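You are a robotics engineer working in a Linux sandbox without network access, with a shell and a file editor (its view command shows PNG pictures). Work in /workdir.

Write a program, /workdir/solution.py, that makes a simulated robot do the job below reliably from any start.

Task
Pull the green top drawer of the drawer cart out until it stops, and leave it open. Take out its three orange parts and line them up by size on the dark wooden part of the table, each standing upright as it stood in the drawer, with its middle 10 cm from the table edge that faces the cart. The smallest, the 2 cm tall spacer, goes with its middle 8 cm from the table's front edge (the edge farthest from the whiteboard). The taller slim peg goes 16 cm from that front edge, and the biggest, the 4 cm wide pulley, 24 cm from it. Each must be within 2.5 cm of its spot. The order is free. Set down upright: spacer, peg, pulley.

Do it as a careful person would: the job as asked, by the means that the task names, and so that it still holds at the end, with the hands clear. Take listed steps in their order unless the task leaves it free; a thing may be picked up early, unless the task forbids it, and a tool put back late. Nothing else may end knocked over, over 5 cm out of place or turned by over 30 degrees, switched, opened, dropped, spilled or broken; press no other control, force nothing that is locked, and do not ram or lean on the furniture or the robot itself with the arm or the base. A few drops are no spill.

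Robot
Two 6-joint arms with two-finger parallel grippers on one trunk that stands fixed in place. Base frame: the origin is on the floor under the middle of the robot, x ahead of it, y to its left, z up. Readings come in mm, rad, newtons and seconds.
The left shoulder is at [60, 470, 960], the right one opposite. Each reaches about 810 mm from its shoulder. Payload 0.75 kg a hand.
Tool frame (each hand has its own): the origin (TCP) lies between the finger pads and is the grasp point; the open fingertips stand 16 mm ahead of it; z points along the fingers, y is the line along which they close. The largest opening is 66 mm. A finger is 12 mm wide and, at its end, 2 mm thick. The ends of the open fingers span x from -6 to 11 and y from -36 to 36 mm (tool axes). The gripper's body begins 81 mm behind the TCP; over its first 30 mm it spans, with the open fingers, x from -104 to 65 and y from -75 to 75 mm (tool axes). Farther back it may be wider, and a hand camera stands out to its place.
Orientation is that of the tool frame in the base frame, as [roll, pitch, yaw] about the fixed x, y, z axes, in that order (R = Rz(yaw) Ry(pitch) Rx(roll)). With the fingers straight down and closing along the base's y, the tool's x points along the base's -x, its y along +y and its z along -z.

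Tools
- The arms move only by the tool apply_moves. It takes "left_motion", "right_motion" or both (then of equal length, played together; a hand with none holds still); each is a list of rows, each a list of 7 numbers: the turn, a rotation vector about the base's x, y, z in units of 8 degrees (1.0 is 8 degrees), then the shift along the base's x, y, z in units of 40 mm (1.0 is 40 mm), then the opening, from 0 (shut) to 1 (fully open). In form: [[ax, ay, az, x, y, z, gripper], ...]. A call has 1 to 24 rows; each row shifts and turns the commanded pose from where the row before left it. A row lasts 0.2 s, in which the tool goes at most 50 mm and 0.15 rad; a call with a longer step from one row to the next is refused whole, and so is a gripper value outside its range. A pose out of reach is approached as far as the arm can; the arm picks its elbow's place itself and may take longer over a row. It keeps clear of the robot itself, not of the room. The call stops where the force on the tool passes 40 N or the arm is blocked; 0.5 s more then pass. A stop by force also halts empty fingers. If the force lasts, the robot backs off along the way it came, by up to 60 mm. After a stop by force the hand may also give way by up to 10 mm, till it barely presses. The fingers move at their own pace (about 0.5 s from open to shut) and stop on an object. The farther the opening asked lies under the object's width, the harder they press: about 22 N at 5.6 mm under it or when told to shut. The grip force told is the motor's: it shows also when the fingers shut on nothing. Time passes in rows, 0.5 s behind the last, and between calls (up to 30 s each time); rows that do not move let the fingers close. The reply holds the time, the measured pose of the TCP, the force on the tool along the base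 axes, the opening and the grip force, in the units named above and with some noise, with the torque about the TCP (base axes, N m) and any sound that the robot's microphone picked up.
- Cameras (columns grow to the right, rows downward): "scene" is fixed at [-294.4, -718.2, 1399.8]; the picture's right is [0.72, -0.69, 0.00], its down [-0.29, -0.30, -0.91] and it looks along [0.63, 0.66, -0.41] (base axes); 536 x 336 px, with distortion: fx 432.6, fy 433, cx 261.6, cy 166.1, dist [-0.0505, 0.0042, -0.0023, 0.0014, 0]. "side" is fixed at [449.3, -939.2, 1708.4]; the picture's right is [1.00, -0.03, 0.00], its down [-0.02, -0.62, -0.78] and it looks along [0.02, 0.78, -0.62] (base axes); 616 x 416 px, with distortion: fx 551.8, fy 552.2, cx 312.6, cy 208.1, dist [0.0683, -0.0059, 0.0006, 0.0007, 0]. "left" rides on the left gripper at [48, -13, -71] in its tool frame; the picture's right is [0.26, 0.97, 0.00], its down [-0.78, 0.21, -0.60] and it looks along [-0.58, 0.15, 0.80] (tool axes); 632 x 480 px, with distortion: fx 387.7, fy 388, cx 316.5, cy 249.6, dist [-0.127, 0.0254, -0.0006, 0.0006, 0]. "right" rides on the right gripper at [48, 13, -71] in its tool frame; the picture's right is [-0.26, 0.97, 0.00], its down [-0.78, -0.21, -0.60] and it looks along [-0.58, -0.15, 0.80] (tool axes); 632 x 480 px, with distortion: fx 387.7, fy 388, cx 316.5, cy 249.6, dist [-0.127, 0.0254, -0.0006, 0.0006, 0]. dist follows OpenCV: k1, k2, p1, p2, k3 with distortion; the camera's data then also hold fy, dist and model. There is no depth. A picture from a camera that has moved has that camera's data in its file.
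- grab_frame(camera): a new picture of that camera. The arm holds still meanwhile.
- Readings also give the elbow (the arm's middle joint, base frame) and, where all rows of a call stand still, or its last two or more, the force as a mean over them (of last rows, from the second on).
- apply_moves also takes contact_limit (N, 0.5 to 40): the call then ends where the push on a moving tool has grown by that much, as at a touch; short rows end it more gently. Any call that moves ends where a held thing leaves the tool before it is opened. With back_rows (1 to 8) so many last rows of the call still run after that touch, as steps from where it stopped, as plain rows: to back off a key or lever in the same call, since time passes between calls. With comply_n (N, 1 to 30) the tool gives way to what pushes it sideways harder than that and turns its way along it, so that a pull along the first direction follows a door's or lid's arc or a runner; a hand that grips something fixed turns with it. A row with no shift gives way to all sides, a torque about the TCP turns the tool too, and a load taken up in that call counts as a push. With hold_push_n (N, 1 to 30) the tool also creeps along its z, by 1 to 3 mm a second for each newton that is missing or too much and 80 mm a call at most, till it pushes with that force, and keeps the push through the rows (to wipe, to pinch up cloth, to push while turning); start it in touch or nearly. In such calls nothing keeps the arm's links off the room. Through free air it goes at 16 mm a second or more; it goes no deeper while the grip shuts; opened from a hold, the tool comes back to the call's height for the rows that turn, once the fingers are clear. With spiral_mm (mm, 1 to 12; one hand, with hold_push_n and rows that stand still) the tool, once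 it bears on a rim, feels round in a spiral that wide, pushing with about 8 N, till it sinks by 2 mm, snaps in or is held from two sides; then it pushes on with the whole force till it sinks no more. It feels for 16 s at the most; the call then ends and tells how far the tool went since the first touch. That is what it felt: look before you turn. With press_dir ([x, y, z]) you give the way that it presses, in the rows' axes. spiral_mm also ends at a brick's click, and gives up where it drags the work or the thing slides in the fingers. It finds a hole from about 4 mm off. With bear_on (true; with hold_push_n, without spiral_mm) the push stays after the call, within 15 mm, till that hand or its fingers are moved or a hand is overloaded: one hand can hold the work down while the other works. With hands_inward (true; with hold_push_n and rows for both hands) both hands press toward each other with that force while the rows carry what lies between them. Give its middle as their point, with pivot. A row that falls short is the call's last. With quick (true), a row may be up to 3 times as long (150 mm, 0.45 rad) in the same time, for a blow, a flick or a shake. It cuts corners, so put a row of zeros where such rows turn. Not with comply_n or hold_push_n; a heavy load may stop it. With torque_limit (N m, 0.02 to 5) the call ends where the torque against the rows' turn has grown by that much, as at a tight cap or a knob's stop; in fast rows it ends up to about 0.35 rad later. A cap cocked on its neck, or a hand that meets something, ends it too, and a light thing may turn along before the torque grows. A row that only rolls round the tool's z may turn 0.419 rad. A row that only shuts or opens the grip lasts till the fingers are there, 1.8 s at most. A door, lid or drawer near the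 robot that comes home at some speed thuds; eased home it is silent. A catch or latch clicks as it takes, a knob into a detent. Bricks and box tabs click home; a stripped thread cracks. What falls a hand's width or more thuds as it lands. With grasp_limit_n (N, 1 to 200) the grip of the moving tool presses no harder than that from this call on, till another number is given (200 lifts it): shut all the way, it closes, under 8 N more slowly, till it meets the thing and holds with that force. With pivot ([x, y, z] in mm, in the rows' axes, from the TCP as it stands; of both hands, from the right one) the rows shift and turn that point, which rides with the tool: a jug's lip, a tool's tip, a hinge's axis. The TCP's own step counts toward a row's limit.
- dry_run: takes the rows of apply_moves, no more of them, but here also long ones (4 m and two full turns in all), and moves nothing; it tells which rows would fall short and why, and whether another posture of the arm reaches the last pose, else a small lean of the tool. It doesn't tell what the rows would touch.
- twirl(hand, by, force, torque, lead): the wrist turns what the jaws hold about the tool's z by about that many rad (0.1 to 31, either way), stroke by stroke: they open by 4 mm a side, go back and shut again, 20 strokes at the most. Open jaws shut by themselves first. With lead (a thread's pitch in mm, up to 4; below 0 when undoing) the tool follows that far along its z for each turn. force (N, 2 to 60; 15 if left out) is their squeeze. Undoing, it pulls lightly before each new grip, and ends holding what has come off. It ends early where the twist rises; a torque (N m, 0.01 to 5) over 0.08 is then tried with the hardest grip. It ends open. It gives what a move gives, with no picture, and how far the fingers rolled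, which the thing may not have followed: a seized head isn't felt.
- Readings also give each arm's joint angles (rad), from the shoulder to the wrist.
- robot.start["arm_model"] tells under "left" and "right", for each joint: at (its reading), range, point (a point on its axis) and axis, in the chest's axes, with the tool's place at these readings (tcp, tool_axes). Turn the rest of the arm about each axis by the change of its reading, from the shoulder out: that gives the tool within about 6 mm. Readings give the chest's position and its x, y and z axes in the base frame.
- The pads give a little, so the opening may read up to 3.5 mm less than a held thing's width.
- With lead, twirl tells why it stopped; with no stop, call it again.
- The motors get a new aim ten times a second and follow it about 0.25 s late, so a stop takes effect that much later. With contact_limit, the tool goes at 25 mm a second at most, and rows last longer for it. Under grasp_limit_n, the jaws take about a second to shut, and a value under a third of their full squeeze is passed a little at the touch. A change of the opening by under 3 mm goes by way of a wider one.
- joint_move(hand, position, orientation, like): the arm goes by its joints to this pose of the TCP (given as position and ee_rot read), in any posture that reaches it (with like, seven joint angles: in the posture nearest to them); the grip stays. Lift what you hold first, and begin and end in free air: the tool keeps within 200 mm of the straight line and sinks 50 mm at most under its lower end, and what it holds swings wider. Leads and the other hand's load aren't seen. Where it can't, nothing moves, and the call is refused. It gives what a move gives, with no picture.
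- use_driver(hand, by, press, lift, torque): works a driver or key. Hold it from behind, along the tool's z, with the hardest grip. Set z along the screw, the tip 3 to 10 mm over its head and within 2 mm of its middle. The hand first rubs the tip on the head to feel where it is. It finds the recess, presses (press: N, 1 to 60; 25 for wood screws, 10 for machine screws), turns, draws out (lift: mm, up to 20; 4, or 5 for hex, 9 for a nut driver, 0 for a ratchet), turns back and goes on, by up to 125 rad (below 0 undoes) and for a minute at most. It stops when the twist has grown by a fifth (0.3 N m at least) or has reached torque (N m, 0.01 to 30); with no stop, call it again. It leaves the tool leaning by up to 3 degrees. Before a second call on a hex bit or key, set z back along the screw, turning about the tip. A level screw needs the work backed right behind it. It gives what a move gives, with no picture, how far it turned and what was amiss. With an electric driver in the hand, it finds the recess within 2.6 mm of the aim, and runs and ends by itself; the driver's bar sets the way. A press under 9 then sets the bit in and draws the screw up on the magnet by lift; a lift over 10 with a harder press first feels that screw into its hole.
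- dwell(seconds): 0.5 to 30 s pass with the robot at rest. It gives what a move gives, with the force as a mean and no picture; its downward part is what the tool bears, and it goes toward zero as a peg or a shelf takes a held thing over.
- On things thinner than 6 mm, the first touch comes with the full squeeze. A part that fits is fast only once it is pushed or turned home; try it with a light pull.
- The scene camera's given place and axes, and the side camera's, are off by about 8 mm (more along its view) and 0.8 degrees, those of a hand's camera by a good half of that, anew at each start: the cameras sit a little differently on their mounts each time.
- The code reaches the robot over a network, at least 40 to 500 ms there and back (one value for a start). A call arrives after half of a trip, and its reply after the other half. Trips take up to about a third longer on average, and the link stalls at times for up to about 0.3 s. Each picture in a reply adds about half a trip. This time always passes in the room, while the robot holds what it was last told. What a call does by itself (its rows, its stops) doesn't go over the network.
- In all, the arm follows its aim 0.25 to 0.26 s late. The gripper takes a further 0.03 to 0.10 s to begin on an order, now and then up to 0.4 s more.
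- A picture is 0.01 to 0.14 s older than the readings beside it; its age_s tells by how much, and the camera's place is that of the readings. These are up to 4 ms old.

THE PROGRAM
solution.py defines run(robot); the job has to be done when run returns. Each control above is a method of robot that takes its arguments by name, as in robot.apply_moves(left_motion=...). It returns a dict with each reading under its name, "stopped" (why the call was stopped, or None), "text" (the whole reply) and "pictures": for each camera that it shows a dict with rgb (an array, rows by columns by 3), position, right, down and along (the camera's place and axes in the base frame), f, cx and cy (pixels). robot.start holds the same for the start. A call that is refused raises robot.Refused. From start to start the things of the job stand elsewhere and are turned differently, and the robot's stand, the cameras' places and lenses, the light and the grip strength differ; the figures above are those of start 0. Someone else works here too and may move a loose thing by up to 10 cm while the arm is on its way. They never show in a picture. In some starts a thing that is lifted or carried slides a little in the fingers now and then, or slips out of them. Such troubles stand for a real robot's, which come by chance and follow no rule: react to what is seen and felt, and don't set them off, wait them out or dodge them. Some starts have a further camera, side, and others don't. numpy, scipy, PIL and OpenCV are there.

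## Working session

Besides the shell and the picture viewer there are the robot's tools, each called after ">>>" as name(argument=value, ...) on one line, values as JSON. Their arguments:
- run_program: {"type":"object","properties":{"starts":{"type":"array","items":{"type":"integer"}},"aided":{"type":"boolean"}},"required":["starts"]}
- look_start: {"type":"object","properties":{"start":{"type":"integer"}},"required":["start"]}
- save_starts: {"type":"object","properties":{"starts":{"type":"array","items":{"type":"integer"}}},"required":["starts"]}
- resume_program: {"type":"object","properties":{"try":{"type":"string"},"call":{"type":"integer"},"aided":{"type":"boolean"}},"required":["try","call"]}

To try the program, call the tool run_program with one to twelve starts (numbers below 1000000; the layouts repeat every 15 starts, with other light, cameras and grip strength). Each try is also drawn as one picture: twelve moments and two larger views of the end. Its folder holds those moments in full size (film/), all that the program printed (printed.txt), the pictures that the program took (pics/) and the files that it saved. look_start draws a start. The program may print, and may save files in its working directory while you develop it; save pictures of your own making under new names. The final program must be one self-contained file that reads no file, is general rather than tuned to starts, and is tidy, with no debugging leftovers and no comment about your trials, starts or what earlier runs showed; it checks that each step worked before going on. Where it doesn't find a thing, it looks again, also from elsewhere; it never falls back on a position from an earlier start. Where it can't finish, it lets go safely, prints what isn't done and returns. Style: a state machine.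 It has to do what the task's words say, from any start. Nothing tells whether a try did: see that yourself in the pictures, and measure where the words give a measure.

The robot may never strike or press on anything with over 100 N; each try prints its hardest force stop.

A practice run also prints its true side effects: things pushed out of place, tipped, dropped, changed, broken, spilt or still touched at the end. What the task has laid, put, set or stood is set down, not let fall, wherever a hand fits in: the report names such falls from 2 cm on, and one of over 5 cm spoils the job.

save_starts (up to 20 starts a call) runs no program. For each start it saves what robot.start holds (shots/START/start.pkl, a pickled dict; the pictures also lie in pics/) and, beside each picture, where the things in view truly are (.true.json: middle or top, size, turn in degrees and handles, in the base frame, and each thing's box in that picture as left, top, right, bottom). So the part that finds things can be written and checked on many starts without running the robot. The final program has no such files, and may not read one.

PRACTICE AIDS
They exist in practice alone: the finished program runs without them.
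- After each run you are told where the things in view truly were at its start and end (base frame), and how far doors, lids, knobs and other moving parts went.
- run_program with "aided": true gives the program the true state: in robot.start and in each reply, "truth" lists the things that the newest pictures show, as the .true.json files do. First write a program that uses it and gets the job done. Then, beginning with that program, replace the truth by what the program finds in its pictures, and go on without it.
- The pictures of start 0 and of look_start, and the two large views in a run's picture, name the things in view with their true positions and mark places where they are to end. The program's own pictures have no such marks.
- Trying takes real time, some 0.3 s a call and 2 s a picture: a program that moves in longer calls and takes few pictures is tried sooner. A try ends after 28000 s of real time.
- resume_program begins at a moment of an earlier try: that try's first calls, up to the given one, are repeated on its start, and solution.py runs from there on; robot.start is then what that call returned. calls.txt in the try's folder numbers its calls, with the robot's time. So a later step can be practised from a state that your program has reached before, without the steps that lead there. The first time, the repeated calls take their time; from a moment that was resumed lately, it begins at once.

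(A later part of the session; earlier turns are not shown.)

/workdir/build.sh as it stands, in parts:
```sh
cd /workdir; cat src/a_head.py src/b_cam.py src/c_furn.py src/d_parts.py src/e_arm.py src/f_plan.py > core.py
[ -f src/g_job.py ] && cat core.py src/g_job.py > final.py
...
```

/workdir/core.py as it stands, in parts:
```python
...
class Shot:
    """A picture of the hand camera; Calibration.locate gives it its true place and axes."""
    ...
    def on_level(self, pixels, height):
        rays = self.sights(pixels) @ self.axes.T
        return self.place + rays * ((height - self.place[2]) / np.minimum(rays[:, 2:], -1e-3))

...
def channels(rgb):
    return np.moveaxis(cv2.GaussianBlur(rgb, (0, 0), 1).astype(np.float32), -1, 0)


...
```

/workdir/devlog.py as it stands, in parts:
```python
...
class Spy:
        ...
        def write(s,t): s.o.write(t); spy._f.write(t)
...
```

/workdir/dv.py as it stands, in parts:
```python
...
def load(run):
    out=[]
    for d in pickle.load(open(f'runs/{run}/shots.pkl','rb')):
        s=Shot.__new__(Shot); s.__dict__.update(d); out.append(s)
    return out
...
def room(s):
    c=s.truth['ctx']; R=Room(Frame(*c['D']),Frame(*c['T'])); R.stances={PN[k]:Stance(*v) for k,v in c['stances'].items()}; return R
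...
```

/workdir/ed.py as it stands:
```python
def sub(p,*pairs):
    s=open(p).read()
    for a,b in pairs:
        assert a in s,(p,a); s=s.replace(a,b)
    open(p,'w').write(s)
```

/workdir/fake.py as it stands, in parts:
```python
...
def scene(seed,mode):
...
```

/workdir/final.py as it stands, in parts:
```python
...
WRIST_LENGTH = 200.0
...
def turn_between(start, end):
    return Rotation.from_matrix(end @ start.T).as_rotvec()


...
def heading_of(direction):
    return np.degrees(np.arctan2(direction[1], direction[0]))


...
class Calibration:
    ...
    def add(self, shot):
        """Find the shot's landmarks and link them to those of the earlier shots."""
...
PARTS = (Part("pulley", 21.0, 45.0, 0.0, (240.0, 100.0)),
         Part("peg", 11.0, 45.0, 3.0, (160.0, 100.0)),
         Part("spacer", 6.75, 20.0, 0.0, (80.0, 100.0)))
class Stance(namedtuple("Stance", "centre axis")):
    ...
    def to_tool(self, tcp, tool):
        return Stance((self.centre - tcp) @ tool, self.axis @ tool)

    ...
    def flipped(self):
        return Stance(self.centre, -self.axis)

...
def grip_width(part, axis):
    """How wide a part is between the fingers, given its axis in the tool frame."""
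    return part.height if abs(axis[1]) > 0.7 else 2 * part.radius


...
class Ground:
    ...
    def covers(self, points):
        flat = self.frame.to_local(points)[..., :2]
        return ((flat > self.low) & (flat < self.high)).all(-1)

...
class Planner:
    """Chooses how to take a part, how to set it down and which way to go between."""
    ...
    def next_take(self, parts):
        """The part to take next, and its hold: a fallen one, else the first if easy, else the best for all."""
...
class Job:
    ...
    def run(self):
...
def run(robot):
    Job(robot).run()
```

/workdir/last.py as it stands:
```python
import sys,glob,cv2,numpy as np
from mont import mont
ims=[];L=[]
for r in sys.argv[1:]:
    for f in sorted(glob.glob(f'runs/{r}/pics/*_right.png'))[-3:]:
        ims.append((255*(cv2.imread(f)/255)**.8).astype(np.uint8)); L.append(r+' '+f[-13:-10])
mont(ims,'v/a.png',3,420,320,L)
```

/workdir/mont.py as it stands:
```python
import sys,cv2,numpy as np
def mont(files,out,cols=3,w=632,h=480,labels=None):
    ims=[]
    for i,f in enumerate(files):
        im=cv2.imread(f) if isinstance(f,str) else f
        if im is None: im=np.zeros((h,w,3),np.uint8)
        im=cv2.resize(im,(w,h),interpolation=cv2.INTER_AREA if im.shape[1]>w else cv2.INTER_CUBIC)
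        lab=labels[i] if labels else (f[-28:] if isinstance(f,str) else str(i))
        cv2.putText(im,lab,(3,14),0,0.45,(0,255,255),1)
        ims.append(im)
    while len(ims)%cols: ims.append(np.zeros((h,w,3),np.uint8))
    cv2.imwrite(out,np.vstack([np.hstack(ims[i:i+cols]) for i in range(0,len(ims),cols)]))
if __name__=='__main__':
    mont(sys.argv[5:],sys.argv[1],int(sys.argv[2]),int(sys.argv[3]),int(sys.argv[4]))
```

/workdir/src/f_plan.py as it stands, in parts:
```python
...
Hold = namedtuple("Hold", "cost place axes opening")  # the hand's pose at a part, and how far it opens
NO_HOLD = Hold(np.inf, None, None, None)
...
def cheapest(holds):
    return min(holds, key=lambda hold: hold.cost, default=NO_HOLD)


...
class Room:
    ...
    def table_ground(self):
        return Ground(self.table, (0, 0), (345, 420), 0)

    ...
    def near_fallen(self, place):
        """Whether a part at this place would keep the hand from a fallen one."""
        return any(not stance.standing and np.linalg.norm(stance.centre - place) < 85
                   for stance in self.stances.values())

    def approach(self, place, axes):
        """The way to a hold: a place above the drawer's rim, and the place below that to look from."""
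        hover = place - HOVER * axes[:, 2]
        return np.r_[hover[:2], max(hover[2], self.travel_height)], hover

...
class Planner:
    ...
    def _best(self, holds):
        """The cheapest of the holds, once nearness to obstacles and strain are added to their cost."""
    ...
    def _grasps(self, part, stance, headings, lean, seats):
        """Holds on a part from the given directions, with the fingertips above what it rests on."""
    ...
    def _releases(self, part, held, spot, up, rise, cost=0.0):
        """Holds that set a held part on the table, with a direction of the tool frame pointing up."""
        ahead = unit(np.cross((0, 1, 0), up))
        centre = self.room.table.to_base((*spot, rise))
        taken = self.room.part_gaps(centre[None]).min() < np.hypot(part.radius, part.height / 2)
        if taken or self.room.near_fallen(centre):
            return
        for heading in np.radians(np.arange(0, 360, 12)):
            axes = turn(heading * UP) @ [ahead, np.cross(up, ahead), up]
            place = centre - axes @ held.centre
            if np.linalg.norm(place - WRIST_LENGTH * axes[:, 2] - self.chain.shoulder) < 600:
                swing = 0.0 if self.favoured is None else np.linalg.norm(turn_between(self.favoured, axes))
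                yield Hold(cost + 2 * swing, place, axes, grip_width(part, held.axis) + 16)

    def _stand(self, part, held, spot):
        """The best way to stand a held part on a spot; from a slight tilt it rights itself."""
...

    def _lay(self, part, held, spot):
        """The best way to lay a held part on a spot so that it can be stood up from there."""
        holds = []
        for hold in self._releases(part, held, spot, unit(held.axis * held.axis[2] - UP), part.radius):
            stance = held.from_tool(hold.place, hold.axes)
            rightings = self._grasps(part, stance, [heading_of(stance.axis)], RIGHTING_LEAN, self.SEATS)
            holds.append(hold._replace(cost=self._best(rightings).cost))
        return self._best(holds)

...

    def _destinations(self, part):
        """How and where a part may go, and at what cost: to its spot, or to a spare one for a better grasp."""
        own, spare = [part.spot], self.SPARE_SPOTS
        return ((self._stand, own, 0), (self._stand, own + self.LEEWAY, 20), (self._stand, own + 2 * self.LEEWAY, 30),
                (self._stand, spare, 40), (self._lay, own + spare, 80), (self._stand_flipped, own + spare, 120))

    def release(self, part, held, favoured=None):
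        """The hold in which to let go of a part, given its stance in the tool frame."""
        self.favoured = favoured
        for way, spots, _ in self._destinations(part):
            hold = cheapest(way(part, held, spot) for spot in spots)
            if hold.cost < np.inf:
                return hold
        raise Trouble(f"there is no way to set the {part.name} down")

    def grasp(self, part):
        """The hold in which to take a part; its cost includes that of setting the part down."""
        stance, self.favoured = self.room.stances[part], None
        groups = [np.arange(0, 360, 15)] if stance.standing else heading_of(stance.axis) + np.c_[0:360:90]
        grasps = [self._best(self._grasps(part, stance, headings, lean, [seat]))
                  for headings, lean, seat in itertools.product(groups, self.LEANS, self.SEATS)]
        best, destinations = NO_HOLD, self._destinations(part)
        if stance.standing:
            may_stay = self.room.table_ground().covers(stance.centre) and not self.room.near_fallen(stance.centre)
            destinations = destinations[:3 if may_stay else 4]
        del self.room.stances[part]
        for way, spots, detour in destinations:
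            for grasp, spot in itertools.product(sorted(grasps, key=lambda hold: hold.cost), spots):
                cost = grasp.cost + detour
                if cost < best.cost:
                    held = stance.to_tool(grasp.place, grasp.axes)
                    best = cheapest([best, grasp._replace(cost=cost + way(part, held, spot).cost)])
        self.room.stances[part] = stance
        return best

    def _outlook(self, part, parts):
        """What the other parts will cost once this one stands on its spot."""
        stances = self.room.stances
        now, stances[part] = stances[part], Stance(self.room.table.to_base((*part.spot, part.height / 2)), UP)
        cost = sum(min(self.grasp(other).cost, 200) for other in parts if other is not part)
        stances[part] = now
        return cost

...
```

```bash
cd /workdir && python3 - <<'E'
from ed import sub
s=open('src/f_plan.py').read()
a=s.index('    def _destinations('); b=s.index('    def release(')
s=s[:a]+'''    def _destinations(self, part, aside=True, fallen=True):
        """How and where a part may go, and at what cost; from a spare spot it is taken with a better grasp."""
        yield self._stand, [part.spot], 0
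        yield self._stand, part.spot + self.LEEWAY, 20
        yield self._stand, part.spot + 2 * self.LEEWAY, 30
        if aside:
            yield self._stand, self.SPARE_SPOTS, 40
        if fallen:
            yield self._lay, [part.spot, *self.SPARE_SPOTS], 80
            yield self._stand_flipped, [part.spot, *self.SPARE_SPOTS], 120

'''+s[b:]
open('src/f_plan.py','w').write(s)
sub('src/f_plan.py',
("""        best, destinations = NO_HOLD, self._destinations(part)
        if stance.standing:
            may_stay = self.room.table_ground().covers(stance.centre) and not self.room.near_fallen(stance.centre)
            destinations = destinations[:3 if may_stay else 4]
        del self.room.stances[part]
        for way, spots, detour in destinations:
""","""        aside = self.room.near_fallen(stance.centre) or not self.room.table_ground().covers(stance.centre)
        best = NO_HOLD
        del self.room.stances[part]
        for way, spots, detour in self._destinations(part, aside, not stance.standing):
"""))
E
sh build.sh; awk 'length>119{print FILENAME":"FNR}' final.py; sed -n '/^class Planner/,/def route/p' final.py | sed -n '1,12p;30,48p;80,160p'; (timeout 250 python3 fake.py ldrawer 0 6 v; timeout 300 python3 fake.py ltable 1,3,5,7,11,14 0 v) | cut -c1-150
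```

```text
class Planner:
    """Chooses how to take a part, how to set it down and which way to go between."""
    SPARE_SPOTS = [(50, 55), (120, 50), (190, 50), (45, 150), (115, 150)]
    LEEWAY = np.array([(-5, -5), (-7, 0), (0, -7), (4, 0)])  # shifts of a spot that is just out of reach
    LEANS = (RIGHTING_LEAN, -30, -15, 0, 12, 22, 30, 37, 43, 49)
    # Where the part's middle sits in the tool frame, and how much wider the fingers open; each with its cost.
    SEATS = [((2.5, 0, 3), 0), ((-0.5, 0, 10), 5), ((5.5, 0, 10), 5), ((2.5, 0, 20), 20)]
    FINGER_PLAYS = [(20, 0), (12, 1), (7, 10)]
    EASY_COST = 12  # a grasp that costs less need not be weighed against those of the other parts

    def __init__(self, chain, room):
        self.chain, self.room = chain, room
                break
            top, hover = self.room.approach(place, axes)
            way = np.r_[np.linspace(place, hover, 4), [top]]
            gaps = self.room.gaps(way[:, None] + hand_points(opening) @ axes.T)
            cost += ((9 / gaps) ** 2).sum() if gaps.min() > 1.5 else np.inf
            for each in (place, top):
                cost += self._strain(self.chain.posture(each, axes)) / 2 if cost < best.cost else np.inf
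            best = cheapest([best, Hold(cost, place, axes, opening)])
        return best

    def _grasps(self, part, stance, headings, lean, seats):
        """Holds on a part from the given directions, with the fingertips above what it rests on."""
        rise = part.height / 2 if stance.standing else part.radius
        floor = stance.centre[2] - rise
        seats = [(seat, shallow) for seat, shallow in seats if seat[2] <= max(rise, 10)]
        for heading in headings:
            axes = hand_axes(heading, lean)
            width = grip_width(part, stance.axis @ axes)
            eye = stance.centre + axes @ (CAMERA_SEAT - (0, 0, HOVER))
        """The best way to lay a held part on a spot so that it can be stood up from there."""
        holds = []
        for hold in self._releases(part, held, spot, unit(held.axis * held.axis[2] - UP), part.radius):
            stance = held.from_tool(hold.place, hold.axes)
            rightings = self._grasps(part, stance, [heading_of(stance.axis)], RIGHTING_LEAN, self.SEATS)
            holds.append(hold._replace(cost=self._best(rightings).cost))
        return self._best(holds)

    def _stand_flipped(self, part, held, spot):
        """The last resort for a fallen part: the end that was taken for its top looks just like its foot."""
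        return self._stand(part, held.flipped(), spot)

    def _destinations(self, part, aside=True, fallen=True):
        """How and where a part may go, and at what cost; from a spare spot it is taken with a better grasp."""
        yield self._stand, [part.spot], 0
        yield self._stand, part.spot + self.LEEWAY, 20
        yield self._stand, part.spot + 2 * self.LEEWAY, 30
        if aside:
            yield self._stand, self.SPARE_SPOTS, 40
        if fallen:
            yield self._lay, [part.spot, *self.SPARE_SPOTS], 80
            yield self._stand_flipped, [part.spot, *self.SPARE_SPOTS], 120

    def release(self, part, held, favoured=None):
        """The hold in which to let go of a part, given its stance in the tool frame."""
        self.favoured = favoured
        for way, spots, _ in self._destinations(part):
            hold = cheapest(way(part, held, spot) for spot in spots)
            if hold.cost < np.inf:
                return hold
        raise Trouble(f"there is no way to set the {part.name} down")

    def grasp(self, part):
        """The hold in which to take a part; its cost includes that of setting the part down."""
        stance, self.favoured = self.room.stances[part], None
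        groups = [np.arange(0, 360, 15)] if stance.standing else heading_of(stance.axis) + np.c_[0:360:90]
        grasps = [self._best(self._grasps(part, stance, headings, lean, [seat]))
                  for headings, lean, seat in itertools.product(groups, self.LEANS, self.SEATS)]
        aside = self.room.near_fallen(stance.centre) or not self.room.table_ground().covers(stance.centre)
        best = NO_HOLD
        del self.room.stances[part]
        for way, spots, detour in self._destinations(part, aside, not stance.standing):
            for grasp, spot in itertools.product(sorted(grasps, key=lambda hold: hold.cost), spots):
                cost = grasp.cost + detour
                if cost < best.cost:
                    held = stance.to_tool(grasp.place, grasp.axes)
                    best = cheapest([best, grasp._replace(cost=cost + way(part, held, spot).cost)])
        self.room.stances[part] = stance
        return best

    def _outlook(self, part, parts):
        """What the other parts will cost once this one stands on its spot."""
        stances = self.room.stances
        now, stances[part] = stances[part], Stance(self.room.table.to_base((*part.spot, part.height / 2)), UP)
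        cost = sum(min(self.grasp(other).cost, 200) for other in parts if other is not part)
        stances[part] = now
        return cost

    def next_take(self, parts):
        """The part to take next, and its hold: a fallen one, else the first if easy, else the best for all."""
        stances, options = self.room.stances, [(np.inf, None, NO_HOLD)]
        for part in sorted(parts, key=lambda each: stances[each].standing):
            hold = self.grasp(part)
            if hold is NO_HOLD:
                continue
            if not stances[part].standing or (part is parts[0] and hold.cost < self.EASY_COST):
                return part, hold
            options.append((hold.cost + self._outlook(part, parts) + 3 * parts.index(part), part, hold))
        return min(options, key=lambda option: option[0])[1:]

    def route(self, joints, place, axes, points):
0 815,-250 pulley [187.  20.] 67 pul68 pul4 peg4 spa6 takes4 gap0 84s Done.
1 865,-250 pulley [106.  62.] -112 pul10 peg4 spa11 takes3 gap5 18s Done.
2 815,-200 pulley [156. -58.] 144 pul14 peg7 spa5 takes3 gap6 17s Done.
3 815,-300 pulley [108.  -4.] -34 pul14 peg5 spa4 takes3 gap8 16s Done.
4 815,-250 pulley [180.   8.] -63 pul68 pul4 peg3 spa4 takes4 gap2 50s Done.
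5 815,-250 peg [ 81. -98.] 175 peg91 peg7 spa4 takes3 gap8 119s Done.
6 clean
1 865,-250 pulley [149. 140.] -112 pul7 peg4 spa11 takes3 gap6 25s Done.
3 815,-300 pulley [151.  97.] -34 pul19 peg5 spa4 takes3 gap3 25s Done.
5 815,-250 peg [117.  31.] 175 peg8 spa4 takes2 gap8 11s Done.
7 815,-200 peg [99. 74.] 81 peg62 peg4 spa5 takes3 gap3 49s Done.
11 865,-250 spacer [ 78. 170.] -10 spa90 spa8 takes2 gap5 97s Done.
14 815,-250 spacer [130. 132.] 61 spa124 spa8 takes2 gap3 101s Done.
6 clean
```

```bash
cd /workdir && python3 - <<'E'
from ed import sub
sub('src/f_plan.py',
("""        yield self._stand, [part.spot], 0
        yield self._stand, part.spot + self.LEEWAY, 20
        yield self._stand, part.spot + 2 * self.LEEWAY, 30
""","""        yield self._stand_near, [part.spot], 0
"""),
("    LEEWAY = np.array([(-5, -5), (-7, 0), (0, -7), (4, 0)])  # shifts of a spot that is just out of reach\n",
 "    LEEWAY = [(0, 0), (4, 0), (-5, -5), (-7, 0), (0, -7), (-10, -10), (-14, 0)]  # shifts of a hard spot\n"),
("""    def _stand_flipped(self, part, held, spot):
        \"\"\"The last resort for a fallen part: the end that was taken for its top looks just like its foot.\"\"\"
        return self._stand(part, held.flipped(), spot)

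""",""),
("    def _lay(self","""    def _stand_near(self, part, held, spot):
        \"\"\"The best way to stand a held part on a spot or, at the edge of the arm's reach, close to it.\"\"\"
        best = NO_HOLD
        for shift in self.LEEWAY:
            cost = 2.5 * np.linalg.norm(shift)
            if cost < best.cost:
                hold = self._stand(part, held, np.add(spot, shift))
                best = cheapest([best, hold._replace(cost=hold.cost + cost)])
        return best

    def _stand_flipped(self, part, held, spot):
        \"\"\"The last resort for a fallen part: the end that was taken for its top looks just like its foot.\"\"\"
        return self._stand(part, held.flipped(), spot)

    def _lay(self"""),
("""        \"\"\"The part to take next, and its hold: a fallen one, else the first if easy, else the best for all.\"\"\"
""","""        \"\"\"The part to take next, and its hold.

        A fallen one comes first.  The others keep their order, unless another makes the whole job easier.
        \"\"\"
"""))
E
sh build.sh; awk 'length>119{print FILENAME":"FNR}' final.py; (timeout 300 python3 fake.py real 0,4,12,1004,1007,1018,1026,1023 0 v; timeout 270 python3 fake.py stand 1,5 0 v) | cut -c1-190; cp final.py solution.py
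```

```text
0 [ 865. -250.] pul10 peg5 spa7 takes3 gap5 34s Done.
4 [ 815. -200.] pul8 peg5 spa6 takes3 gap3 23s Done.
12 [ 815. -250.] pul4 peg33 spa6 takes3 gap4 40s Done.
1004 [ 815. -200.] pul13 peg11 spa5 takes3 gap6 88s Done.
1007 [ 815. -200.] pul13 peg4 spa5 takes3 gap8 88s Done.
1018 [ 815. -200.] pul12 peg16 spa6 takes3 gap3 108s Done.
1026 [ 815. -200.] pul14 peg10 spa6 takes3 gap6 83s Done.
```

```bash
cd /workdir && OMP_NUM_THREADS=1 python3 - <<'E' 2>&1 | cut -c1-130 | head -24
import fake,cProfile,pstats
from final import *
W,_=fake.scene(1004,'real'); P=Planner(fake.CH,W)
cProfile.run('P.next_take(list(PARTS))','/tmp/p'); pstats.Stats('/tmp/p').sort_stats('cumtime').print_stats(14)
E
```

```text
Wed Dec 23 06:24:46 2026    /tmp/p

         40938188 function calls (40938172 primitive calls) in 97.009 seconds

   Ordered by: cumulative time
   List reduced from 199 to 14 due to restriction <14>

   ncalls  tottime  percall  cumtime  percall filename:lineno(function)
        1    0.000    0.000   97.009   97.009 {built-in method builtins.exec}
        1    0.000    0.000   97.009   97.009 <string>:1(<module>)
        1    0.000    0.000   97.009   97.009 /workdir/final.py:987(next_take)
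        9    0.005    0.001   97.009   10.779 /workdir/final.py:961(grasp)
      813    2.783    0.003   90.195    0.111 /workdir/final.py:866(_best)
        3    0.000    0.000   67.619   22.540 /workdir/final.py:979(_outlook)
        3    0.000    0.000   67.618   22.539 {built-in method builtins.sum}
        9    0.000    0.000   67.618    7.513 /workdir/final.py:983(<genexpr>)
     6142    0.219    0.000   43.589    0.007 /workdir/final.py:119(posture)
     6142    3.318    0.001   41.638    0.007 /workdir/final.py:106(inverse)
    27287    4.035    0.000   39.053    0.001 /workdir/final.py:801(gaps)
      129    0.011    0.000   24.229    0.188 /workdir/final.py:920(_stand_near)
      453    0.047    0.000   24.197    0.053 /workdir/final.py:910(_stand)
    88127    7.167    0.000   14.251    0.000 /workdir/final.py:94(_unfold)
```

```bash
cd /workdir && python3 - <<'E'
from ed import sub
sub('src/f_plan.py',
("""                break
            top, hover = self.room.approach(place, axes)
            way =""","""                break
            if np.linalg.norm(place - WRIST_LENGTH * axes[:, 2] - self.chain.shoulder) > 600:
                continue
            top, hover = self.room.approach(place, axes)
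            way ="""),
("""            place = centre - axes @ held.centre
            if np.linalg.norm(place - WRIST_LENGTH * axes[:, 2] - self.chain.shoulder) < 600:
                swing = 0.0 if self.favoured is None else np.linalg.norm(turn_between(self.favoured, axes))
                yield Hold(cost + 2 * swing, place, axes, grip_width(part, held.axis) + 16)
""","""            swing = 0.0 if self.favoured is None else np.linalg.norm(turn_between(self.favoured, axes))
            yield Hold(cost + 2 * swing, centre - axes @ held.centre, axes, grip_width(part, held.axis) + 16)
"""))
s=open('src/f_plan.py').read()
a=s.index('    def grasp('); b=s.index('    def _outlook(')
s=s[:a]+'''    def grasp(self, part):
        """The hold in which to take a part; its cost includes that of setting the part down."""
        room, stance, self.favoured = self.room, self.room.stances[part], None
        groups = [np.arange(0, 360, 15)] if stance.standing else heading_of(stance.axis) + np.c_[0:360:90]
        aside = room.near_fallen(stance.centre) or not room.table_ground().covers(stance.centre)
        destinations = self._destinations(part, aside, not stance.standing)
        best, grasps = NO_HOLD, {}
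        for (way, spots, detour), (seat, shallow) in itertools.product(destinations, self.SEATS):
            if detour + shallow >= best.cost:
                continue
            if seat not in grasps:
                grasps[seat] = [self._best(self._grasps(part, stance, headings, lean, [(seat, shallow)]))
                                for headings in groups for lean in self.LEANS]
            del room.stances[part]
            for grasp, spot in itertools.product(sorted(grasps[seat], key=lambda hold: hold.cost), spots):
                cost = grasp.cost + detour
                if cost < best.cost:
                    held = stance.to_tool(grasp.place, grasp.axes)
                    best = cheapest([best, grasp._replace(cost=cost + way(part, held, spot).cost)])
            room.stances[part] = stance
        return best

'''+s[b:]
open('src/f_plan.py','w').write(s)
E
sh build.sh; awk 'length>119{print FILENAME":"FNR}' final.py; (timeout 250 python3 fake.py real 0,4,12,1004,1007,1018,1026,1023 0 v; timeout 320 python3 fake.py stand 1,5 0 v) | cut -c1-190; cp final.py solution.py
```

```text
0 [ 865. -250.] pul10 peg5 spa7 takes3 gap5 17s Done.
4 [ 815. -200.] pul8 peg5 spa6 takes3 gap3 17s Done.
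12 [ 815. -250.] pul4 peg33 spa6 takes3 gap4 28s Done.
1004 [ 815. -200.] pul13 peg11 spa5 takes3 gap6 61s Done.
1007 [ 815. -200.] pul13 peg4 spa5 takes3 gap8 50s Done.
1018 [ 815. -200.] pul12 peg16 spa6 takes3 gap3 62s Done.
1026 [ 815. -200.] pul14 peg10 spa6 takes3 gap6 53s Done.
1023 [ 815. -200.] pul13 peg4 spa5 takes3 gap3 48s Done.
8 clean
1 865,-200 pulley [135.  92.] 0 peg [40.  8.] 0 spacer [46. 71.] 0  pul45 pul69 peg10 spa7 takes4 gap1 130s Done.
5 915,-250 pulley [156.  73.] 0 peg [ 70. -76.] 0 spacer [33. 68.] 0  pul44 pul50 peg8 spa18 takes4 gap1 113s Done.
2 clean
```

>>> run_program(starts=[47,48,49,50,51,52,53,54,55,56,57,60])

```text
start 47: the program ran to its end; ended at 382 s after 230 calls; force stops 0; side effects: none; picture: runs/020_start47/film.png
truly, at the start (base frame, mm): green cart drawer middle [815.0, -250.0, 800.0], slid to 26.0 (shut 0.0, open 260.0); long printed spacer middle [722.0, -180.0, 797.0], turned 43.0 degrees; work table top [763.0, 540.0, 740.0], turned -90.0 degrees; solid printed peg middle [723.0, -313.0, 809.0], turned 0.0 degrees; heat shrink pack middle [717.0, -290.0, 872.0], turned -90.0 degrees; sticky note block middle [653.0, -175.0, 727.0], turned -82.0 degrees; voltage converter board middle [657.0, 126.0, 748.0], turned 118.0 degrees; upper maroon cart drawer middle [729.0, -250.0, 715.0], slid to 112.0 (shut 0.0, open 260.0); sanding sheet pack middle [825.0, -205.0, 879.0], turned 180.0 degrees; bus adapter board middle [662.0, 180.0, 746.0], turned -29.0 degrees
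truly, at the end (base frame, mm): green cart drawer middle [581.0, -250.0, 800.0], slid to 260.0 (shut 0.0, open 260.0); long printed spacer middle [359.0, 33.0, 750.0], turned -10.0 degrees; work table top [763.0, 540.0, 740.0], turned -90.0 degrees; solid printed peg middle [437.0, 32.0, 762.0], turned 154.0 degrees; printed pulley middle [517.0, 33.0, 762.0], turned 65.0 degrees; printed mount block middle [550.0, 520.0, 748.0], turned -87.0 degrees; heat shrink pack middle [717.0, -290.0, 872.0], turned -90.0 degrees; signal wire middle [594.0, 334.0, 741.0]; signal wire middle [596.0, 336.0, 741.0]; printed mount block middle [550.0, 585.0, 748.0], turned -95.0 degrees
truly, parts that move: green cart drawer slides from 0 (shut) to 260 (open) mm: 26 at the start, 26 to 260 on the way, 260 at the end; upper maroon cart drawer slides from 0 (shut) to 260 (open) mm: 112 at the start, 112 to 112 on the way, 112 at the end; lower maroon cart drawer slides from 0 (shut) to 260 (open) mm: 60 at the start, 60 to 60 on the way, 60 at the end; block three brass insert slides from 0 (shut) to 4 (open) mm: 0 at the start, 0 to 0 on the way, 0 at the end; block two brass insert slides from 0 (shut) to 4 (open) mm: 0 at the start, 0 to 0 on the way, 0 at the end; orange cart drawer slides from 0 (shut) to 260 (open) mm: 0 at the start, 0 to 0 on the way, 0 at the end
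Done.

start 48: the program ran to its end; ended at 389 s after 214 calls; force stops 0; side effects: none; picture: runs/020_start48/film.png
truly, at the start (base frame, mm): green cart drawer middle [815.0, -250.0, 800.0], slid to 26.0 (shut 0.0, open 260.0); work table top [762.0, 540.0, 740.0], turned -90.0 degrees; solid printed peg middle [753.0, -339.0, 809.0], turned 27.0 degrees; printed pulley middle [825.0, -150.0, 809.0], turned 164.0 degrees; heat shrink pack middle [717.0, -290.0, 872.0], turned -90.0 degrees; sticky note block middle [653.0, -175.0, 727.0], turned -82.0 degrees; voltage converter board middle [657.0, 126.0, 748.0], turned 118.0 degrees; bus adapter board middle [662.0, 180.0, 746.0], turned -29.0 degrees; bus adapter board middle [661.0, 230.0, 746.0], turned 164.0 degrees; upper maroon cart drawer middle [729.0, -250.0, 715.0], slid to 112.0 (shut 0.0, open 260.0)
truly, at the end (base frame, mm): green cart drawer middle [581.0, -250.0, 800.0], slid to 260.0 (shut 0.0, open 260.0); work table top [762.0, 540.0, 740.0], turned -90.0 degrees; solid printed peg middle [438.0, 33.0, 762.0], turned 138.0 degrees; printed pulley middle [518.0, 31.0, 762.0], turned 120.0 degrees; heat shrink pack middle [717.0, -290.0, 872.0], turned -90.0 degrees; printed mount block middle [550.0, 520.0, 748.0], turned -87.0 degrees; signal wire middle [594.0, 334.0, 741.0]; signal wire middle [596.0, 336.0, 741.0]; printed mount block middle [550.0, 585.0, 748.0], turned -95.0 degrees
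truly, parts that move: green cart drawer slides from 0 (shut) to 260 (open) mm: 26 at the start, 26 to 260 on the way, 260 at the end; upper maroon cart drawer slides from 0 (shut) to 260 (open) mm: 112 at the start, 112 to 112 on the way, 112 at the end; lower maroon cart drawer slides from 0 (shut) to 260 (open) mm: 60 at the start, 60 to 60 on the way, 60 at the end; block three brass insert slides from 0 (shut) to 4 (open) mm: 0 at the start, 0 to 0 on the way, 0 at the end; orange cart drawer slides from 0 (shut) to 260 (open) mm: 0 at the start, 0 to 0 on the way, 0 at the end; yellow cart drawer slides from 0 (shut) to 260 (open) mm: 0 at the start, 0 to 0 on the way, 0 at the end
Done.

start 49: the program ran to its end; ended at 371 s after 226 calls; force stops 0; side effects: none; picture: runs/020_start49/film.png
truly, at the start (base frame, mm): green cart drawer middle [815.0, -200.0, 800.0], slid to 26.0 (shut 0.0, open 260.0); work table top [763.0, 590.0, 740.0], turned -90.0 degrees; solid printed peg middle [756.0, -292.0, 809.0], turned 64.0 degrees; voltage converter board middle [657.0, 176.0, 748.0], turned 118.0 degrees; bus adapter board middle [662.0, 230.0, 746.0], turned -29.0 degrees; heat shrink pack middle [717.0, -240.0, 872.0], turned -90.0 degrees; sticky note block middle [653.0, -125.0, 727.0], turned -82.0 degrees; bus adapter board middle [661.0, 280.0, 746.0], turned 164.0 degrees
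truly, at the end (base frame, mm): green cart drawer middle [581.0, -200.0, 800.0], slid to 260.0 (shut 0.0, open 260.0); work table top [763.0, 590.0, 740.0], turned -90.0 degrees; solid printed peg middle [436.0, 84.0, 762.0], turned -156.0 degrees; printed pulley middle [518.0, 82.0, 762.0], turned 43.0 degrees; heat shrink pack middle [717.0, -240.0, 872.0], turned -90.0 degrees; block three brass insert middle [550.0, 570.0, 757.0], slid to 0.0 (shut 0.0, open 4.0); printed mount block middle [550.0, 570.0, 748.0], turned -87.0 degrees
truly, parts that move: green cart drawer slides from 0 (shut) to 260 (open) mm: 26 at the start, 26 to 260 on the way, 260 at the end; block three brass insert slides from 0 (shut) to 4 (open) mm: 0 at the start, 0 to 0 on the way, 0 at the end; upper maroon cart drawer slides from 0 (shut) to 260 (open) mm: 112 at the start, 112 to 112 on the way, 112 at the end; lower maroon cart drawer slides from 0 (shut) to 260 (open) mm: 60 at the start, 60 to 60 on the way, 60 at the end; orange cart drawer slides from 0 (shut) to 260 (open) mm: 0 at the start, 0 to 0 on the way, 0 at the end; yellow cart drawer slides from 0 (shut) to 260 (open) mm: 0 at the start, 0 to 0 on the way, 0 at the end
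Done.

start 50: the program ran to its end; ended at 432 s after 243 calls; force stops 0; side effects: none; picture: runs/020_start50/film.png
truly, at the start (base frame, mm): green cart drawer middle [815.0, -250.0, 800.0], slid to 26.0 (shut 0.0, open 260.0); work table top [763.0, 540.0, 740.0], turned -90.0 degrees; printed pulley middle [782.0, -173.0, 809.0], turned 81.0 degrees; heat shrink pack middle [717.0, -290.0, 872.0], turned -90.0 degrees; sticky note block middle [653.0, -175.0, 727.0], turned -82.0 degrees; sanding sheet pack middle [825.0, -205.0, 879.0], turned 180.0 degrees
truly, at the end (base frame, mm): green cart drawer middle [581.0, -250.0, 800.0], slid to 260.0 (shut 0.0, open 260.0); long printed spacer middle [358.0, 32.0, 750.0], turned 125.0 degrees; work table top [763.0, 540.0, 740.0], turned -90.0 degrees; solid printed peg middle [437.0, 34.0, 762.0], turned 75.0 degrees; printed pulley middle [520.0, 32.0, 762.0], turned 25.0 degrees; printed mount block middle [550.0, 520.0, 748.0], turned -87.0 degrees; heat shrink pack middle [717.0, -290.0, 872.0], turned -90.0 degrees; signal wire middle [594.0, 334.0, 741.0]; printed mount block middle [550.0, 585.0, 748.0], turned -95.0 degrees; signal wire middle [596.0, 336.0, 741.0]
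truly, parts that move: green cart drawer slides from 0 (shut) to 260 (open) mm: 26 at the start, 26 to 260 on the way, 260 at the end; upper maroon cart drawer slides from 0 (shut) to 260 (open) mm: 112 at the start, 112 to 112 on the way, 112 at the end; lower maroon cart drawer slides from 0 (shut) to 260 (open) mm: 60 at the start, 60 to 60 on the way, 60 at the end; block three brass insert slides from 0 (shut) to 4 (open) mm: 0 at the start, 0 to 0 on the way, 0 at the end; orange cart drawer slides from 0 (shut) to 260 (open) mm: 0 at the start, 0 to 0 on the way, 0 at the end; yellow cart drawer slides from 0 (shut) to 260 (open) mm: 0 at the start, 0 to 0 on the way, 0 at the end
Done.

start 51: the program ran to its end; ended at 345 s after 211 calls; force stops 0; side effects: none; picture: runs/020_start51/film.png
truly, at the start (base frame, mm): green cart drawer middle [815.0, -250.0, 800.0], slid to 26.0 (shut 0.0, open 260.0); work table top [763.0, 540.0, 740.0], turned -90.0 degrees; solid printed peg middle [736.0, -302.0, 809.0], turned 143.0 degrees; printed pulley middle [797.0, -154.0, 809.0], turned 91.0 degrees; heat shrink pack middle [717.0, -290.0, 872.0], turned -90.0 degrees; sticky note block middle [653.0, -175.0, 727.0], turned -82.0 degrees; upper maroon cart drawer middle [729.0, -250.0, 715.0], slid to 112.0 (shut 0.0, open 260.0); sanding sheet pack middle [825.0, -205.0, 879.0], turned 180.0 degrees
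truly, at the end (base frame, mm): green cart drawer middle [581.0, -250.0, 800.0], slid to 260.0 (shut 0.0, open 260.0); long printed spacer middle [361.0, 34.0, 750.0], turned -117.0 degrees; work table top [763.0, 540.0, 740.0], turned -90.0 degrees; solid printed peg middle [439.0, 33.0, 762.0], turned -118.0 degrees; printed pulley middle [519.0, 32.0, 762.0], turned 37.0 degrees; printed mount block middle [550.0, 520.0, 748.0], turned -87.0 degrees; heat shrink pack middle [717.0, -290.0, 872.0], turned -90.0 degrees; signal wire middle [594.0, 334.0, 741.0]; signal wire middle [596.0, 336.0, 741.0]; printed mount block middle [550.0, 585.0, 748.0], turned -95.0 degrees
truly, parts that move: green cart drawer slides from 0 (shut) to 260 (open) mm: 26 at the start, 26 to 260 on the way, 260 at the end; upper maroon cart drawer slides from 0 (shut) to 260 (open) mm: 112 at the start, 112 to 112 on the way, 112 at the end; lower maroon cart drawer slides from 0 (shut) to 260 (open) mm: 60 at the start, 60 to 60 on the way, 60 at the end; block three brass insert slides from 0 (shut) to 4 (open) mm: 0 at the start, 0 to 0 on the way, 0 at the end; orange cart drawer slides from 0 (shut) to 260 (open) mm: 0 at the start, 0 to 0 on the way, 0 at the end
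Done.

start 52: the program ran to its end; ended at 395 s after 224 calls; force stops 0; side effects: none; picture: runs/020_start52/film.png
truly, at the start (base frame, mm): green cart drawer middle [815.0, -250.0, 800.0], slid to 26.0 (shut 0.0, open 260.0); work table top [762.0, 540.0, 740.0], turned -90.0 degrees; solid printed peg middle [684.0, -257.0, 809.0], turned 58.0 degrees; printed pulley middle [757.0, -201.0, 809.0], turned -108.0 degrees; heat shrink pack middle [717.0, -290.0, 872.0], turned -90.0 degrees; sticky note block middle [653.0, -175.0, 727.0], turned -82.0 degrees
truly, at the end (base frame, mm): green cart drawer middle [581.0, -250.0, 800.0], slid to 260.0 (shut 0.0, open 260.0); long printed spacer middle [359.0, 32.0, 750.0], turned 180.0 degrees; work table top [762.0, 540.0, 740.0], turned -90.0 degrees; solid printed peg middle [438.0, 32.0, 762.0], turned -98.0 degrees; printed pulley middle [515.0, 32.0, 762.0], turned -178.0 degrees; printed mount block middle [550.0, 520.0, 748.0], turned -87.0 degrees; heat shrink pack middle [717.0, -290.0, 872.0], turned -90.0 degrees; printed mount block middle [550.0, 585.0, 748.0], turned -95.0 degrees; signal wire middle [594.0, 334.0, 741.0]; signal wire middle [596.0, 336.0, 741.0]
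truly, parts that move: green cart drawer slides from 0 (shut) to 260 (open) mm: 26 at the start, 26 to 260 on the way, 260 at the end; upper maroon cart drawer slides from 0 (shut) to 260 (open) mm: 112 at the start, 112 to 112 on the way, 112 at the end; lower maroon cart drawer slides from 0 (shut) to 260 (open) mm: 60 at the start, 60 to 60 on the way, 60 at the end; orange cart drawer slides from 0 (shut) to 260 (open) mm: 0 at the start, 0 to 0 on the way, 0 at the end; yellow cart drawer slides from 0 (shut) to 260 (open) mm: 0 at the start, 0 to 0 on the way, 0 at the end
Done.

start 53: the program ran to its end; ended at 392 s after 213 calls; force stops 0; side effects: none; picture: runs/020_start53/film.png
truly, at the start (base frame, mm): green cart drawer middle [815.0, -300.0, 800.0], slid to 26.0 (shut 0.0, open 260.0); work table top [763.0, 490.0, 740.0], turned -90.0 degrees; solid printed peg middle [694.0, -286.0, 809.0], turned 18.0 degrees; printed pulley middle [763.0, -229.0, 809.0], turned -8.0 degrees; heat shrink pack middle [717.0, -340.0, 872.0], turned -90.0 degrees; sticky note block middle [653.0, -225.0, 727.0], turned -82.0 degrees; upper maroon cart drawer middle [729.0, -300.0, 715.0], slid to 112.0 (shut 0.0, open 260.0)
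truly, at the end (base frame, mm): green cart drawer middle [581.0, -300.0, 800.0], slid to 260.0 (shut 0.0, open 260.0); long printed spacer middle [358.0, -17.0, 750.0], turned 126.0 degrees; work table top [763.0, 490.0, 740.0], turned -90.0 degrees; solid printed peg middle [438.0, -17.0, 762.0], turned -162.0 degrees; printed pulley middle [518.0, -19.0, 762.0], turned -47.0 degrees; printed mount block middle [550.0, 470.0, 748.0], turned -87.0 degrees; printed mount block middle [550.0, 535.0, 748.0], turned -95.0 degrees; heat shrink pack middle [717.0, -340.0, 872.0], turned -90.0 degrees
truly, parts that move: green cart drawer slides from 0 (shut) to 260 (open) mm: 26 at the start, 26 to 260 on the way, 260 at the end; upper maroon cart drawer slides from 0 (shut) to 260 (open) mm: 112 at the start, 112 to 112 on the way, 112 at the end; lower maroon cart drawer slides from 0 (shut) to 260 (open) mm: 60 at the start, 60 to 60 on the way, 60 at the end; block three brass insert slides from 0 (shut) to 4 (open) mm: 0 at the start, 0 to 0 on the way, 0 at the end; orange cart drawer slides from 0 (shut) to 260 (open) mm: 0 at the start, 0 to 0 on the way, 0 at the end
Done.

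start 54: the program ran to its end; ended at 382 s after 217 calls; force stops 0; side effects: none; picture: runs/020_start54/film.png
truly, at the start (base frame, mm): green cart drawer middle [815.0, -300.0, 800.0], slid to 26.0 (shut 0.0, open 260.0); long printed spacer middle [735.0, -215.0, 797.0], turned -151.0 degrees; work table top [762.0, 490.0, 740.0], turned -90.0 degrees; solid printed peg middle [740.0, -288.0, 809.0], turned -132.0 degrees; printed pulley middle [798.0, -217.0, 809.0], turned -80.0 degrees; heat shrink pack middle [717.0, -340.0, 872.0], turned -90.0 degrees; sticky note block middle [653.0, -225.0, 727.0], turned -82.0 degrees
truly, at the end (base frame, mm): green cart drawer middle [581.0, -300.0, 800.0], slid to 260.0 (shut 0.0, open 260.0); long printed spacer middle [358.0, -17.0, 750.0], turned 131.0 degrees; work table top [762.0, 490.0, 740.0], turned -90.0 degrees; solid printed peg middle [439.0, -19.0, 762.0], turned 175.0 degrees; printed pulley middle [518.0, -18.0, 762.0], turned -133.0 degrees; printed mount block middle [550.0, 470.0, 748.0], turned -87.0 degrees; printed mount block middle [550.0, 535.0, 748.0], turned -95.0 degrees; heat shrink pack middle [717.0, -340.0, 872.0], turned -90.0 degrees
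truly, parts that move: green cart drawer slides from 0 (shut) to 260 (open) mm: 26 at the start, 26 to 260 on the way, 260 at the end; upper maroon cart drawer slides from 0 (shut) to 260 (open) mm: 112 at the start, 112 to 112 on the way, 112 at the end; lower maroon cart drawer slides from 0 (shut) to 260 (open) mm: 60 at the start, 60 to 60 on the way, 60 at the end; block three brass insert slides from 0 (shut) to 4 (open) mm: 0 at the start, 0 to 0 on the way, 0 at the end; orange cart drawer slides from 0 (shut) to 260 (open) mm: 0 at the start, 0 to 0 on the way, 0 at the end
Done.

start 55: the program ran to its end; ended at 380 s after 227 calls; force stops 0; side effects: none; picture: runs/020_start55/film.png
truly, at the start (base frame, mm): green cart drawer middle [815.0, -200.0, 800.0], slid to 26.0 (shut 0.0, open 260.0); work table top [762.0, 590.0, 740.0], turned -90.0 degrees; solid printed peg middle [762.0, -309.0, 809.0], turned -82.0 degrees; printed pulley middle [793.0, -180.0, 809.0], turned 160.0 degrees; heat shrink pack middle [717.0, -240.0, 872.0], turned -90.0 degrees; sticky note block middle [653.0, -125.0, 727.0], turned -82.0 degrees; upper maroon cart drawer middle [729.0, -200.0, 715.0], slid to 112.0 (shut 0.0, open 260.0); sanding sheet pack middle [825.0, -155.0, 879.0], turned 180.0 degrees; voltage converter board middle [657.0, 176.0, 748.0], turned 118.0 degrees
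truly, at the end (base frame, mm): green cart drawer middle [581.0, -200.0, 800.0], slid to 260.0 (shut 0.0, open 260.0); work table top [762.0, 590.0, 740.0], turned -90.0 degrees; solid printed peg middle [438.0, 83.0, 762.0], turned 72.0 degrees; printed pulley middle [519.0, 85.0, 762.0], turned 144.0 degrees; heat shrink pack middle [717.0, -240.0, 872.0], turned -90.0 degrees; signal wire middle [594.0, 384.0, 741.0]; signal wire middle [596.0, 386.0, 741.0]; printed mount block middle [550.0, 570.0, 748.0], turned -87.0 degrees
truly, parts that move: green cart drawer slides from 0 (shut) to 260 (open) mm: 26 at the start, 26 to 260 on the way, 260 at the end; upper maroon cart drawer slides from 0 (shut) to 260 (open) mm: 112 at the start, 112 to 112 on the way, 112 at the end; lower maroon cart drawer slides from 0 (shut) to 260 (open) mm: 60 at the start, 60 to 60 on the way, 60 at the end; orange cart drawer slides from 0 (shut) to 260 (open) mm: 0 at the start, 0 to 0 on the way, 0 at the end; yellow cart drawer slides from 0 (shut) to 260 (open) mm: 0 at the start, 0 to 0 on the way, 0 at the end
Done.

start 56: the program ran to its end; ended at 391 s after 217 calls; force stops 0; side effects: none; picture: runs/020_start56/film.png
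truly, at the start (base frame, mm): green cart drawer middle [815.0, -200.0, 800.0], slid to 26.0 (shut 0.0, open 260.0); work table top [763.0, 590.0, 740.0], turned -90.0 degrees; solid printed peg middle [752.0, -259.0, 809.0], turned -156.0 degrees; printed pulley middle [810.0, -210.0, 809.0], turned -167.0 degrees; heat shrink pack middle [717.0, -240.0, 872.0], turned -90.0 degrees; sticky note block middle [653.0, -125.0, 727.0], turned -82.0 degrees; upper maroon cart drawer middle [729.0, -200.0, 715.0], slid to 112.0 (shut 0.0, open 260.0); sanding sheet pack middle [825.0, -155.0, 879.0], turned 180.0 degrees
truly, at the end (base frame, mm): green cart drawer middle [581.0, -200.0, 800.0], slid to 259.9 (shut 0.0, open 260.0); long printed spacer middle [357.0, 82.0, 750.0], turned -69.0 degrees; work table top [763.0, 590.0, 740.0], turned -90.0 degrees; solid printed peg middle [438.0, 83.0, 762.0], turned -50.0 degrees; printed pulley middle [516.0, 83.0, 762.0], turned -85.0 degrees; heat shrink pack middle [717.0, -240.0, 872.0], turned -90.0 degrees; signal wire middle [594.0, 384.0, 741.0]; signal wire middle [596.0, 386.0, 741.0]; printed mount block middle [550.0, 570.0, 748.0], turned -87.0 degrees
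truly, parts that move: green cart drawer slides from 0 (shut) to 260 (open) mm: 26 at the start, 26 to 260 on the way, 259.9 at the end; upper maroon cart drawer slides from 0 (shut) to 260 (open) mm: 112 at the start, 112 to 112 on the way, 112 at the end; lower maroon cart drawer slides from 0 (shut) to 260 (open) mm: 60 at the start, 60 to 60 on the way, 60 at the end; orange cart drawer slides from 0 (shut) to 260 (open) mm: 0 at the start, 0 to 0 on the way, 0 at the end; yellow cart drawer slides from 0 (shut) to 260 (open) mm: 0 at the start, 0 to 0 on the way, 0 at the end
Done.

start 57: the program ran to its end; ended at 415 s after 229 calls; force stops 0; side effects: none; picture: runs/020_start57/film.png
truly, at the start (base frame, mm): green cart drawer middle [815.0, -250.0, 800.0], slid to 26.0 (shut 0.0, open 260.0); long printed spacer middle [714.0, -148.0, 797.0], turned -108.0 degrees; work table top [763.0, 540.0, 740.0], turned -90.0 degrees; solid printed peg middle [744.0, -362.0, 809.0], turned -58.0 degrees; printed pulley middle [765.0, -261.0, 809.0], turned -80.0 degrees; voltage converter board middle [657.0, 126.0, 748.0], turned 118.0 degrees; heat shrink pack middle [717.0, -290.0, 872.0], turned -90.0 degrees; bus adapter board middle [662.0, 180.0, 746.0], turned -29.0 degrees; bus adapter board middle [661.0, 230.0, 746.0], turned 164.0 degrees; signal wire middle [594.0, 334.0, 741.0]
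truly, at the end (base frame, mm): green cart drawer middle [581.0, -250.0, 800.0], slid to 260.0 (shut 0.0, open 260.0); long printed spacer middle [357.0, 34.0, 750.0], turned -163.0 degrees; work table top [763.0, 540.0, 740.0], turned -90.0 degrees; solid printed peg middle [438.0, 34.0, 762.0], turned 56.0 degrees; printed pulley middle [517.0, 33.0, 762.0], turned 1.0 degrees; block three brass insert middle [550.0, 520.0, 757.0], slid to 0.0 (shut 0.0, open 4.0); printed mount block middle [550.0, 520.0, 748.0], turned -87.0 degrees; signal wire middle [594.0, 334.0, 741.0]; signal wire middle [596.0, 336.0, 741.0]; heat shrink pack middle [717.0, -290.0, 872.0], turned -90.0 degrees; printed mount block middle [550.0, 585.0, 748.0], turned -95.0 degrees
truly, parts that move: green cart drawer slides from 0 (shut) to 260 (open) mm: 26 at the start, 26 to 260 on the way, 260 at the end; block three brass insert slides from 0 (shut) to 4 (open) mm: 0 at the start, 0 to 0 on the way, 0 at the end; upper maroon cart drawer slides from 0 (shut) to 260 (open) mm: 112 at the start, 112 to 112 on the way, 112 at the end; lower maroon cart drawer slides from 0 (shut) to 260 (open) mm: 60 at the start, 60 to 60 on the way, 60 at the end; orange cart drawer slides from 0 (shut) to 260 (open) mm: 0 at the start, 0 to 0 on the way, 0 at the end; yellow cart drawer slides from 0 (shut) to 260 (open) mm: 0 at the start, 0 to 0 on the way, 0 at the end
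Done.

start 60: the program ran to its end; ended at 440 s after 229 calls; force stops 0; side effects: none; picture: runs/020_start60/film.png
truly, at the start (base frame, mm): green cart drawer middle [865.0, -250.0, 800.0], slid to 26.0 (shut 0.0, open 260.0); long printed spacer middle [742.0, -197.0, 797.0], turned 56.0 degrees; work table top [812.0, 540.0, 740.0], turned -90.0 degrees; solid printed peg middle [761.0, -239.0, 809.0], turned -68.0 degrees; printed pulley middle [820.0, -192.0, 809.0], turned -92.0 degrees; voltage converter board middle [707.0, 126.0, 748.0], turned 118.0 degrees
truly, at the end (base frame, mm): green cart drawer middle [631.0, -250.0, 800.0], slid to 259.9 (shut 0.0, open 260.0); long printed spacer middle [410.0, 34.0, 750.0], turned -76.0 degrees; work table top [812.0, 540.0, 740.0], turned -90.0 degrees; solid printed peg middle [489.0, 33.0, 762.0], turned -149.0 degrees; printed pulley middle [570.0, 30.0, 762.0], turned -161.0 degrees
truly, parts that move: green cart drawer slides from 0 (shut) to 260 (open) mm: 26 at the start, 26 to 260 on the way, 259.9 at the end; upper maroon cart drawer slides from 0 (shut) to 260 (open) mm: 112 at the start, 112 to 112 on the way, 112 at the end; block three brass insert slides from 0 (shut) to 4 (open) mm: 0 at the start, 0 to 0 on the way, 0 at the end; lower maroon cart drawer slides from 0 (shut) to 260 (open) mm: 60 at the start, 60 to 60 on the way, 60 at the end; orange cart drawer slides from 0 (shut) to 260 (open) mm: 0 at the start, 0 to 0 on the way, 0 at the end; yellow cart drawer slides from 0 (shut) to 260 (open) mm: 0 at the start, 0 to 0 on the way, 0 at the end
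Done.
```

```bash
cd /workdir && cp final.py final_v5.py && python3 last.py 020_start48 020_start49 020_start55 && cat > meas.py <<'E'
import sys,glob,json,cv2,numpy as np
from core import *
for a in sys.argv[1:]:
    r,peg,pul=a.split(':'); peg,pul=complex(*eval(peg)),complex(*eval(pul))
    f=sorted(glob.glob(f'runs/{r}/pics/*_right.png'))[-3]; d=json.load(open(f[:-3]+'json')); d['rgb']=cv2.imread(f)[...,::-1]
    s=Shot(d,None,66); R,G,B=channels(s.rgb); m=((R-G)/(R+12)>.25)&((R-B)/(R+12)>.45)&(R>90)
    n,_,st,c=cv2.connectedComponentsWithStats(cv2.morphologyEx(m.astype(np.uint8),cv2.MORPH_CLOSE,np.ones((7,7))))
    c=c[1:][st[1:,4]>120]; Z=lambda h:s.on_level(c,h)[:,:2]@[1,1j]
    hi,lo=Z(762),Z(750); k=np.abs(hi-pul).argmin(); j=np.abs(hi-hi[k]-(peg-pul)).argmin(); i=np.abs(lo-(2*hi[j]-hi[k])).argmin()
    print(r,'spacer at',np.round(peg+(lo[i]-hi[j])*(pul-peg)/(hi[k]-hi[j])),'scale',round(abs(hi[k]-hi[j])/abs(pul-peg),2))
E
python3 meas.py 020_start48:438,33:518,31 020_start49:436,84:518,82 020_start55:438,83:519,85 020_start56:438,83:516,83 018_start35:439,31:520,34
```

```text
020_start48 spacer at (365+42j) scale 1.01
020_start49 spacer at (363+93j) scale 1.03
020_start55 spacer at (362+87j) scale 1.03
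020_start56 spacer at (365+89j) scale 1.11
018_start35 spacer at (361+39j) scale 1.08
```

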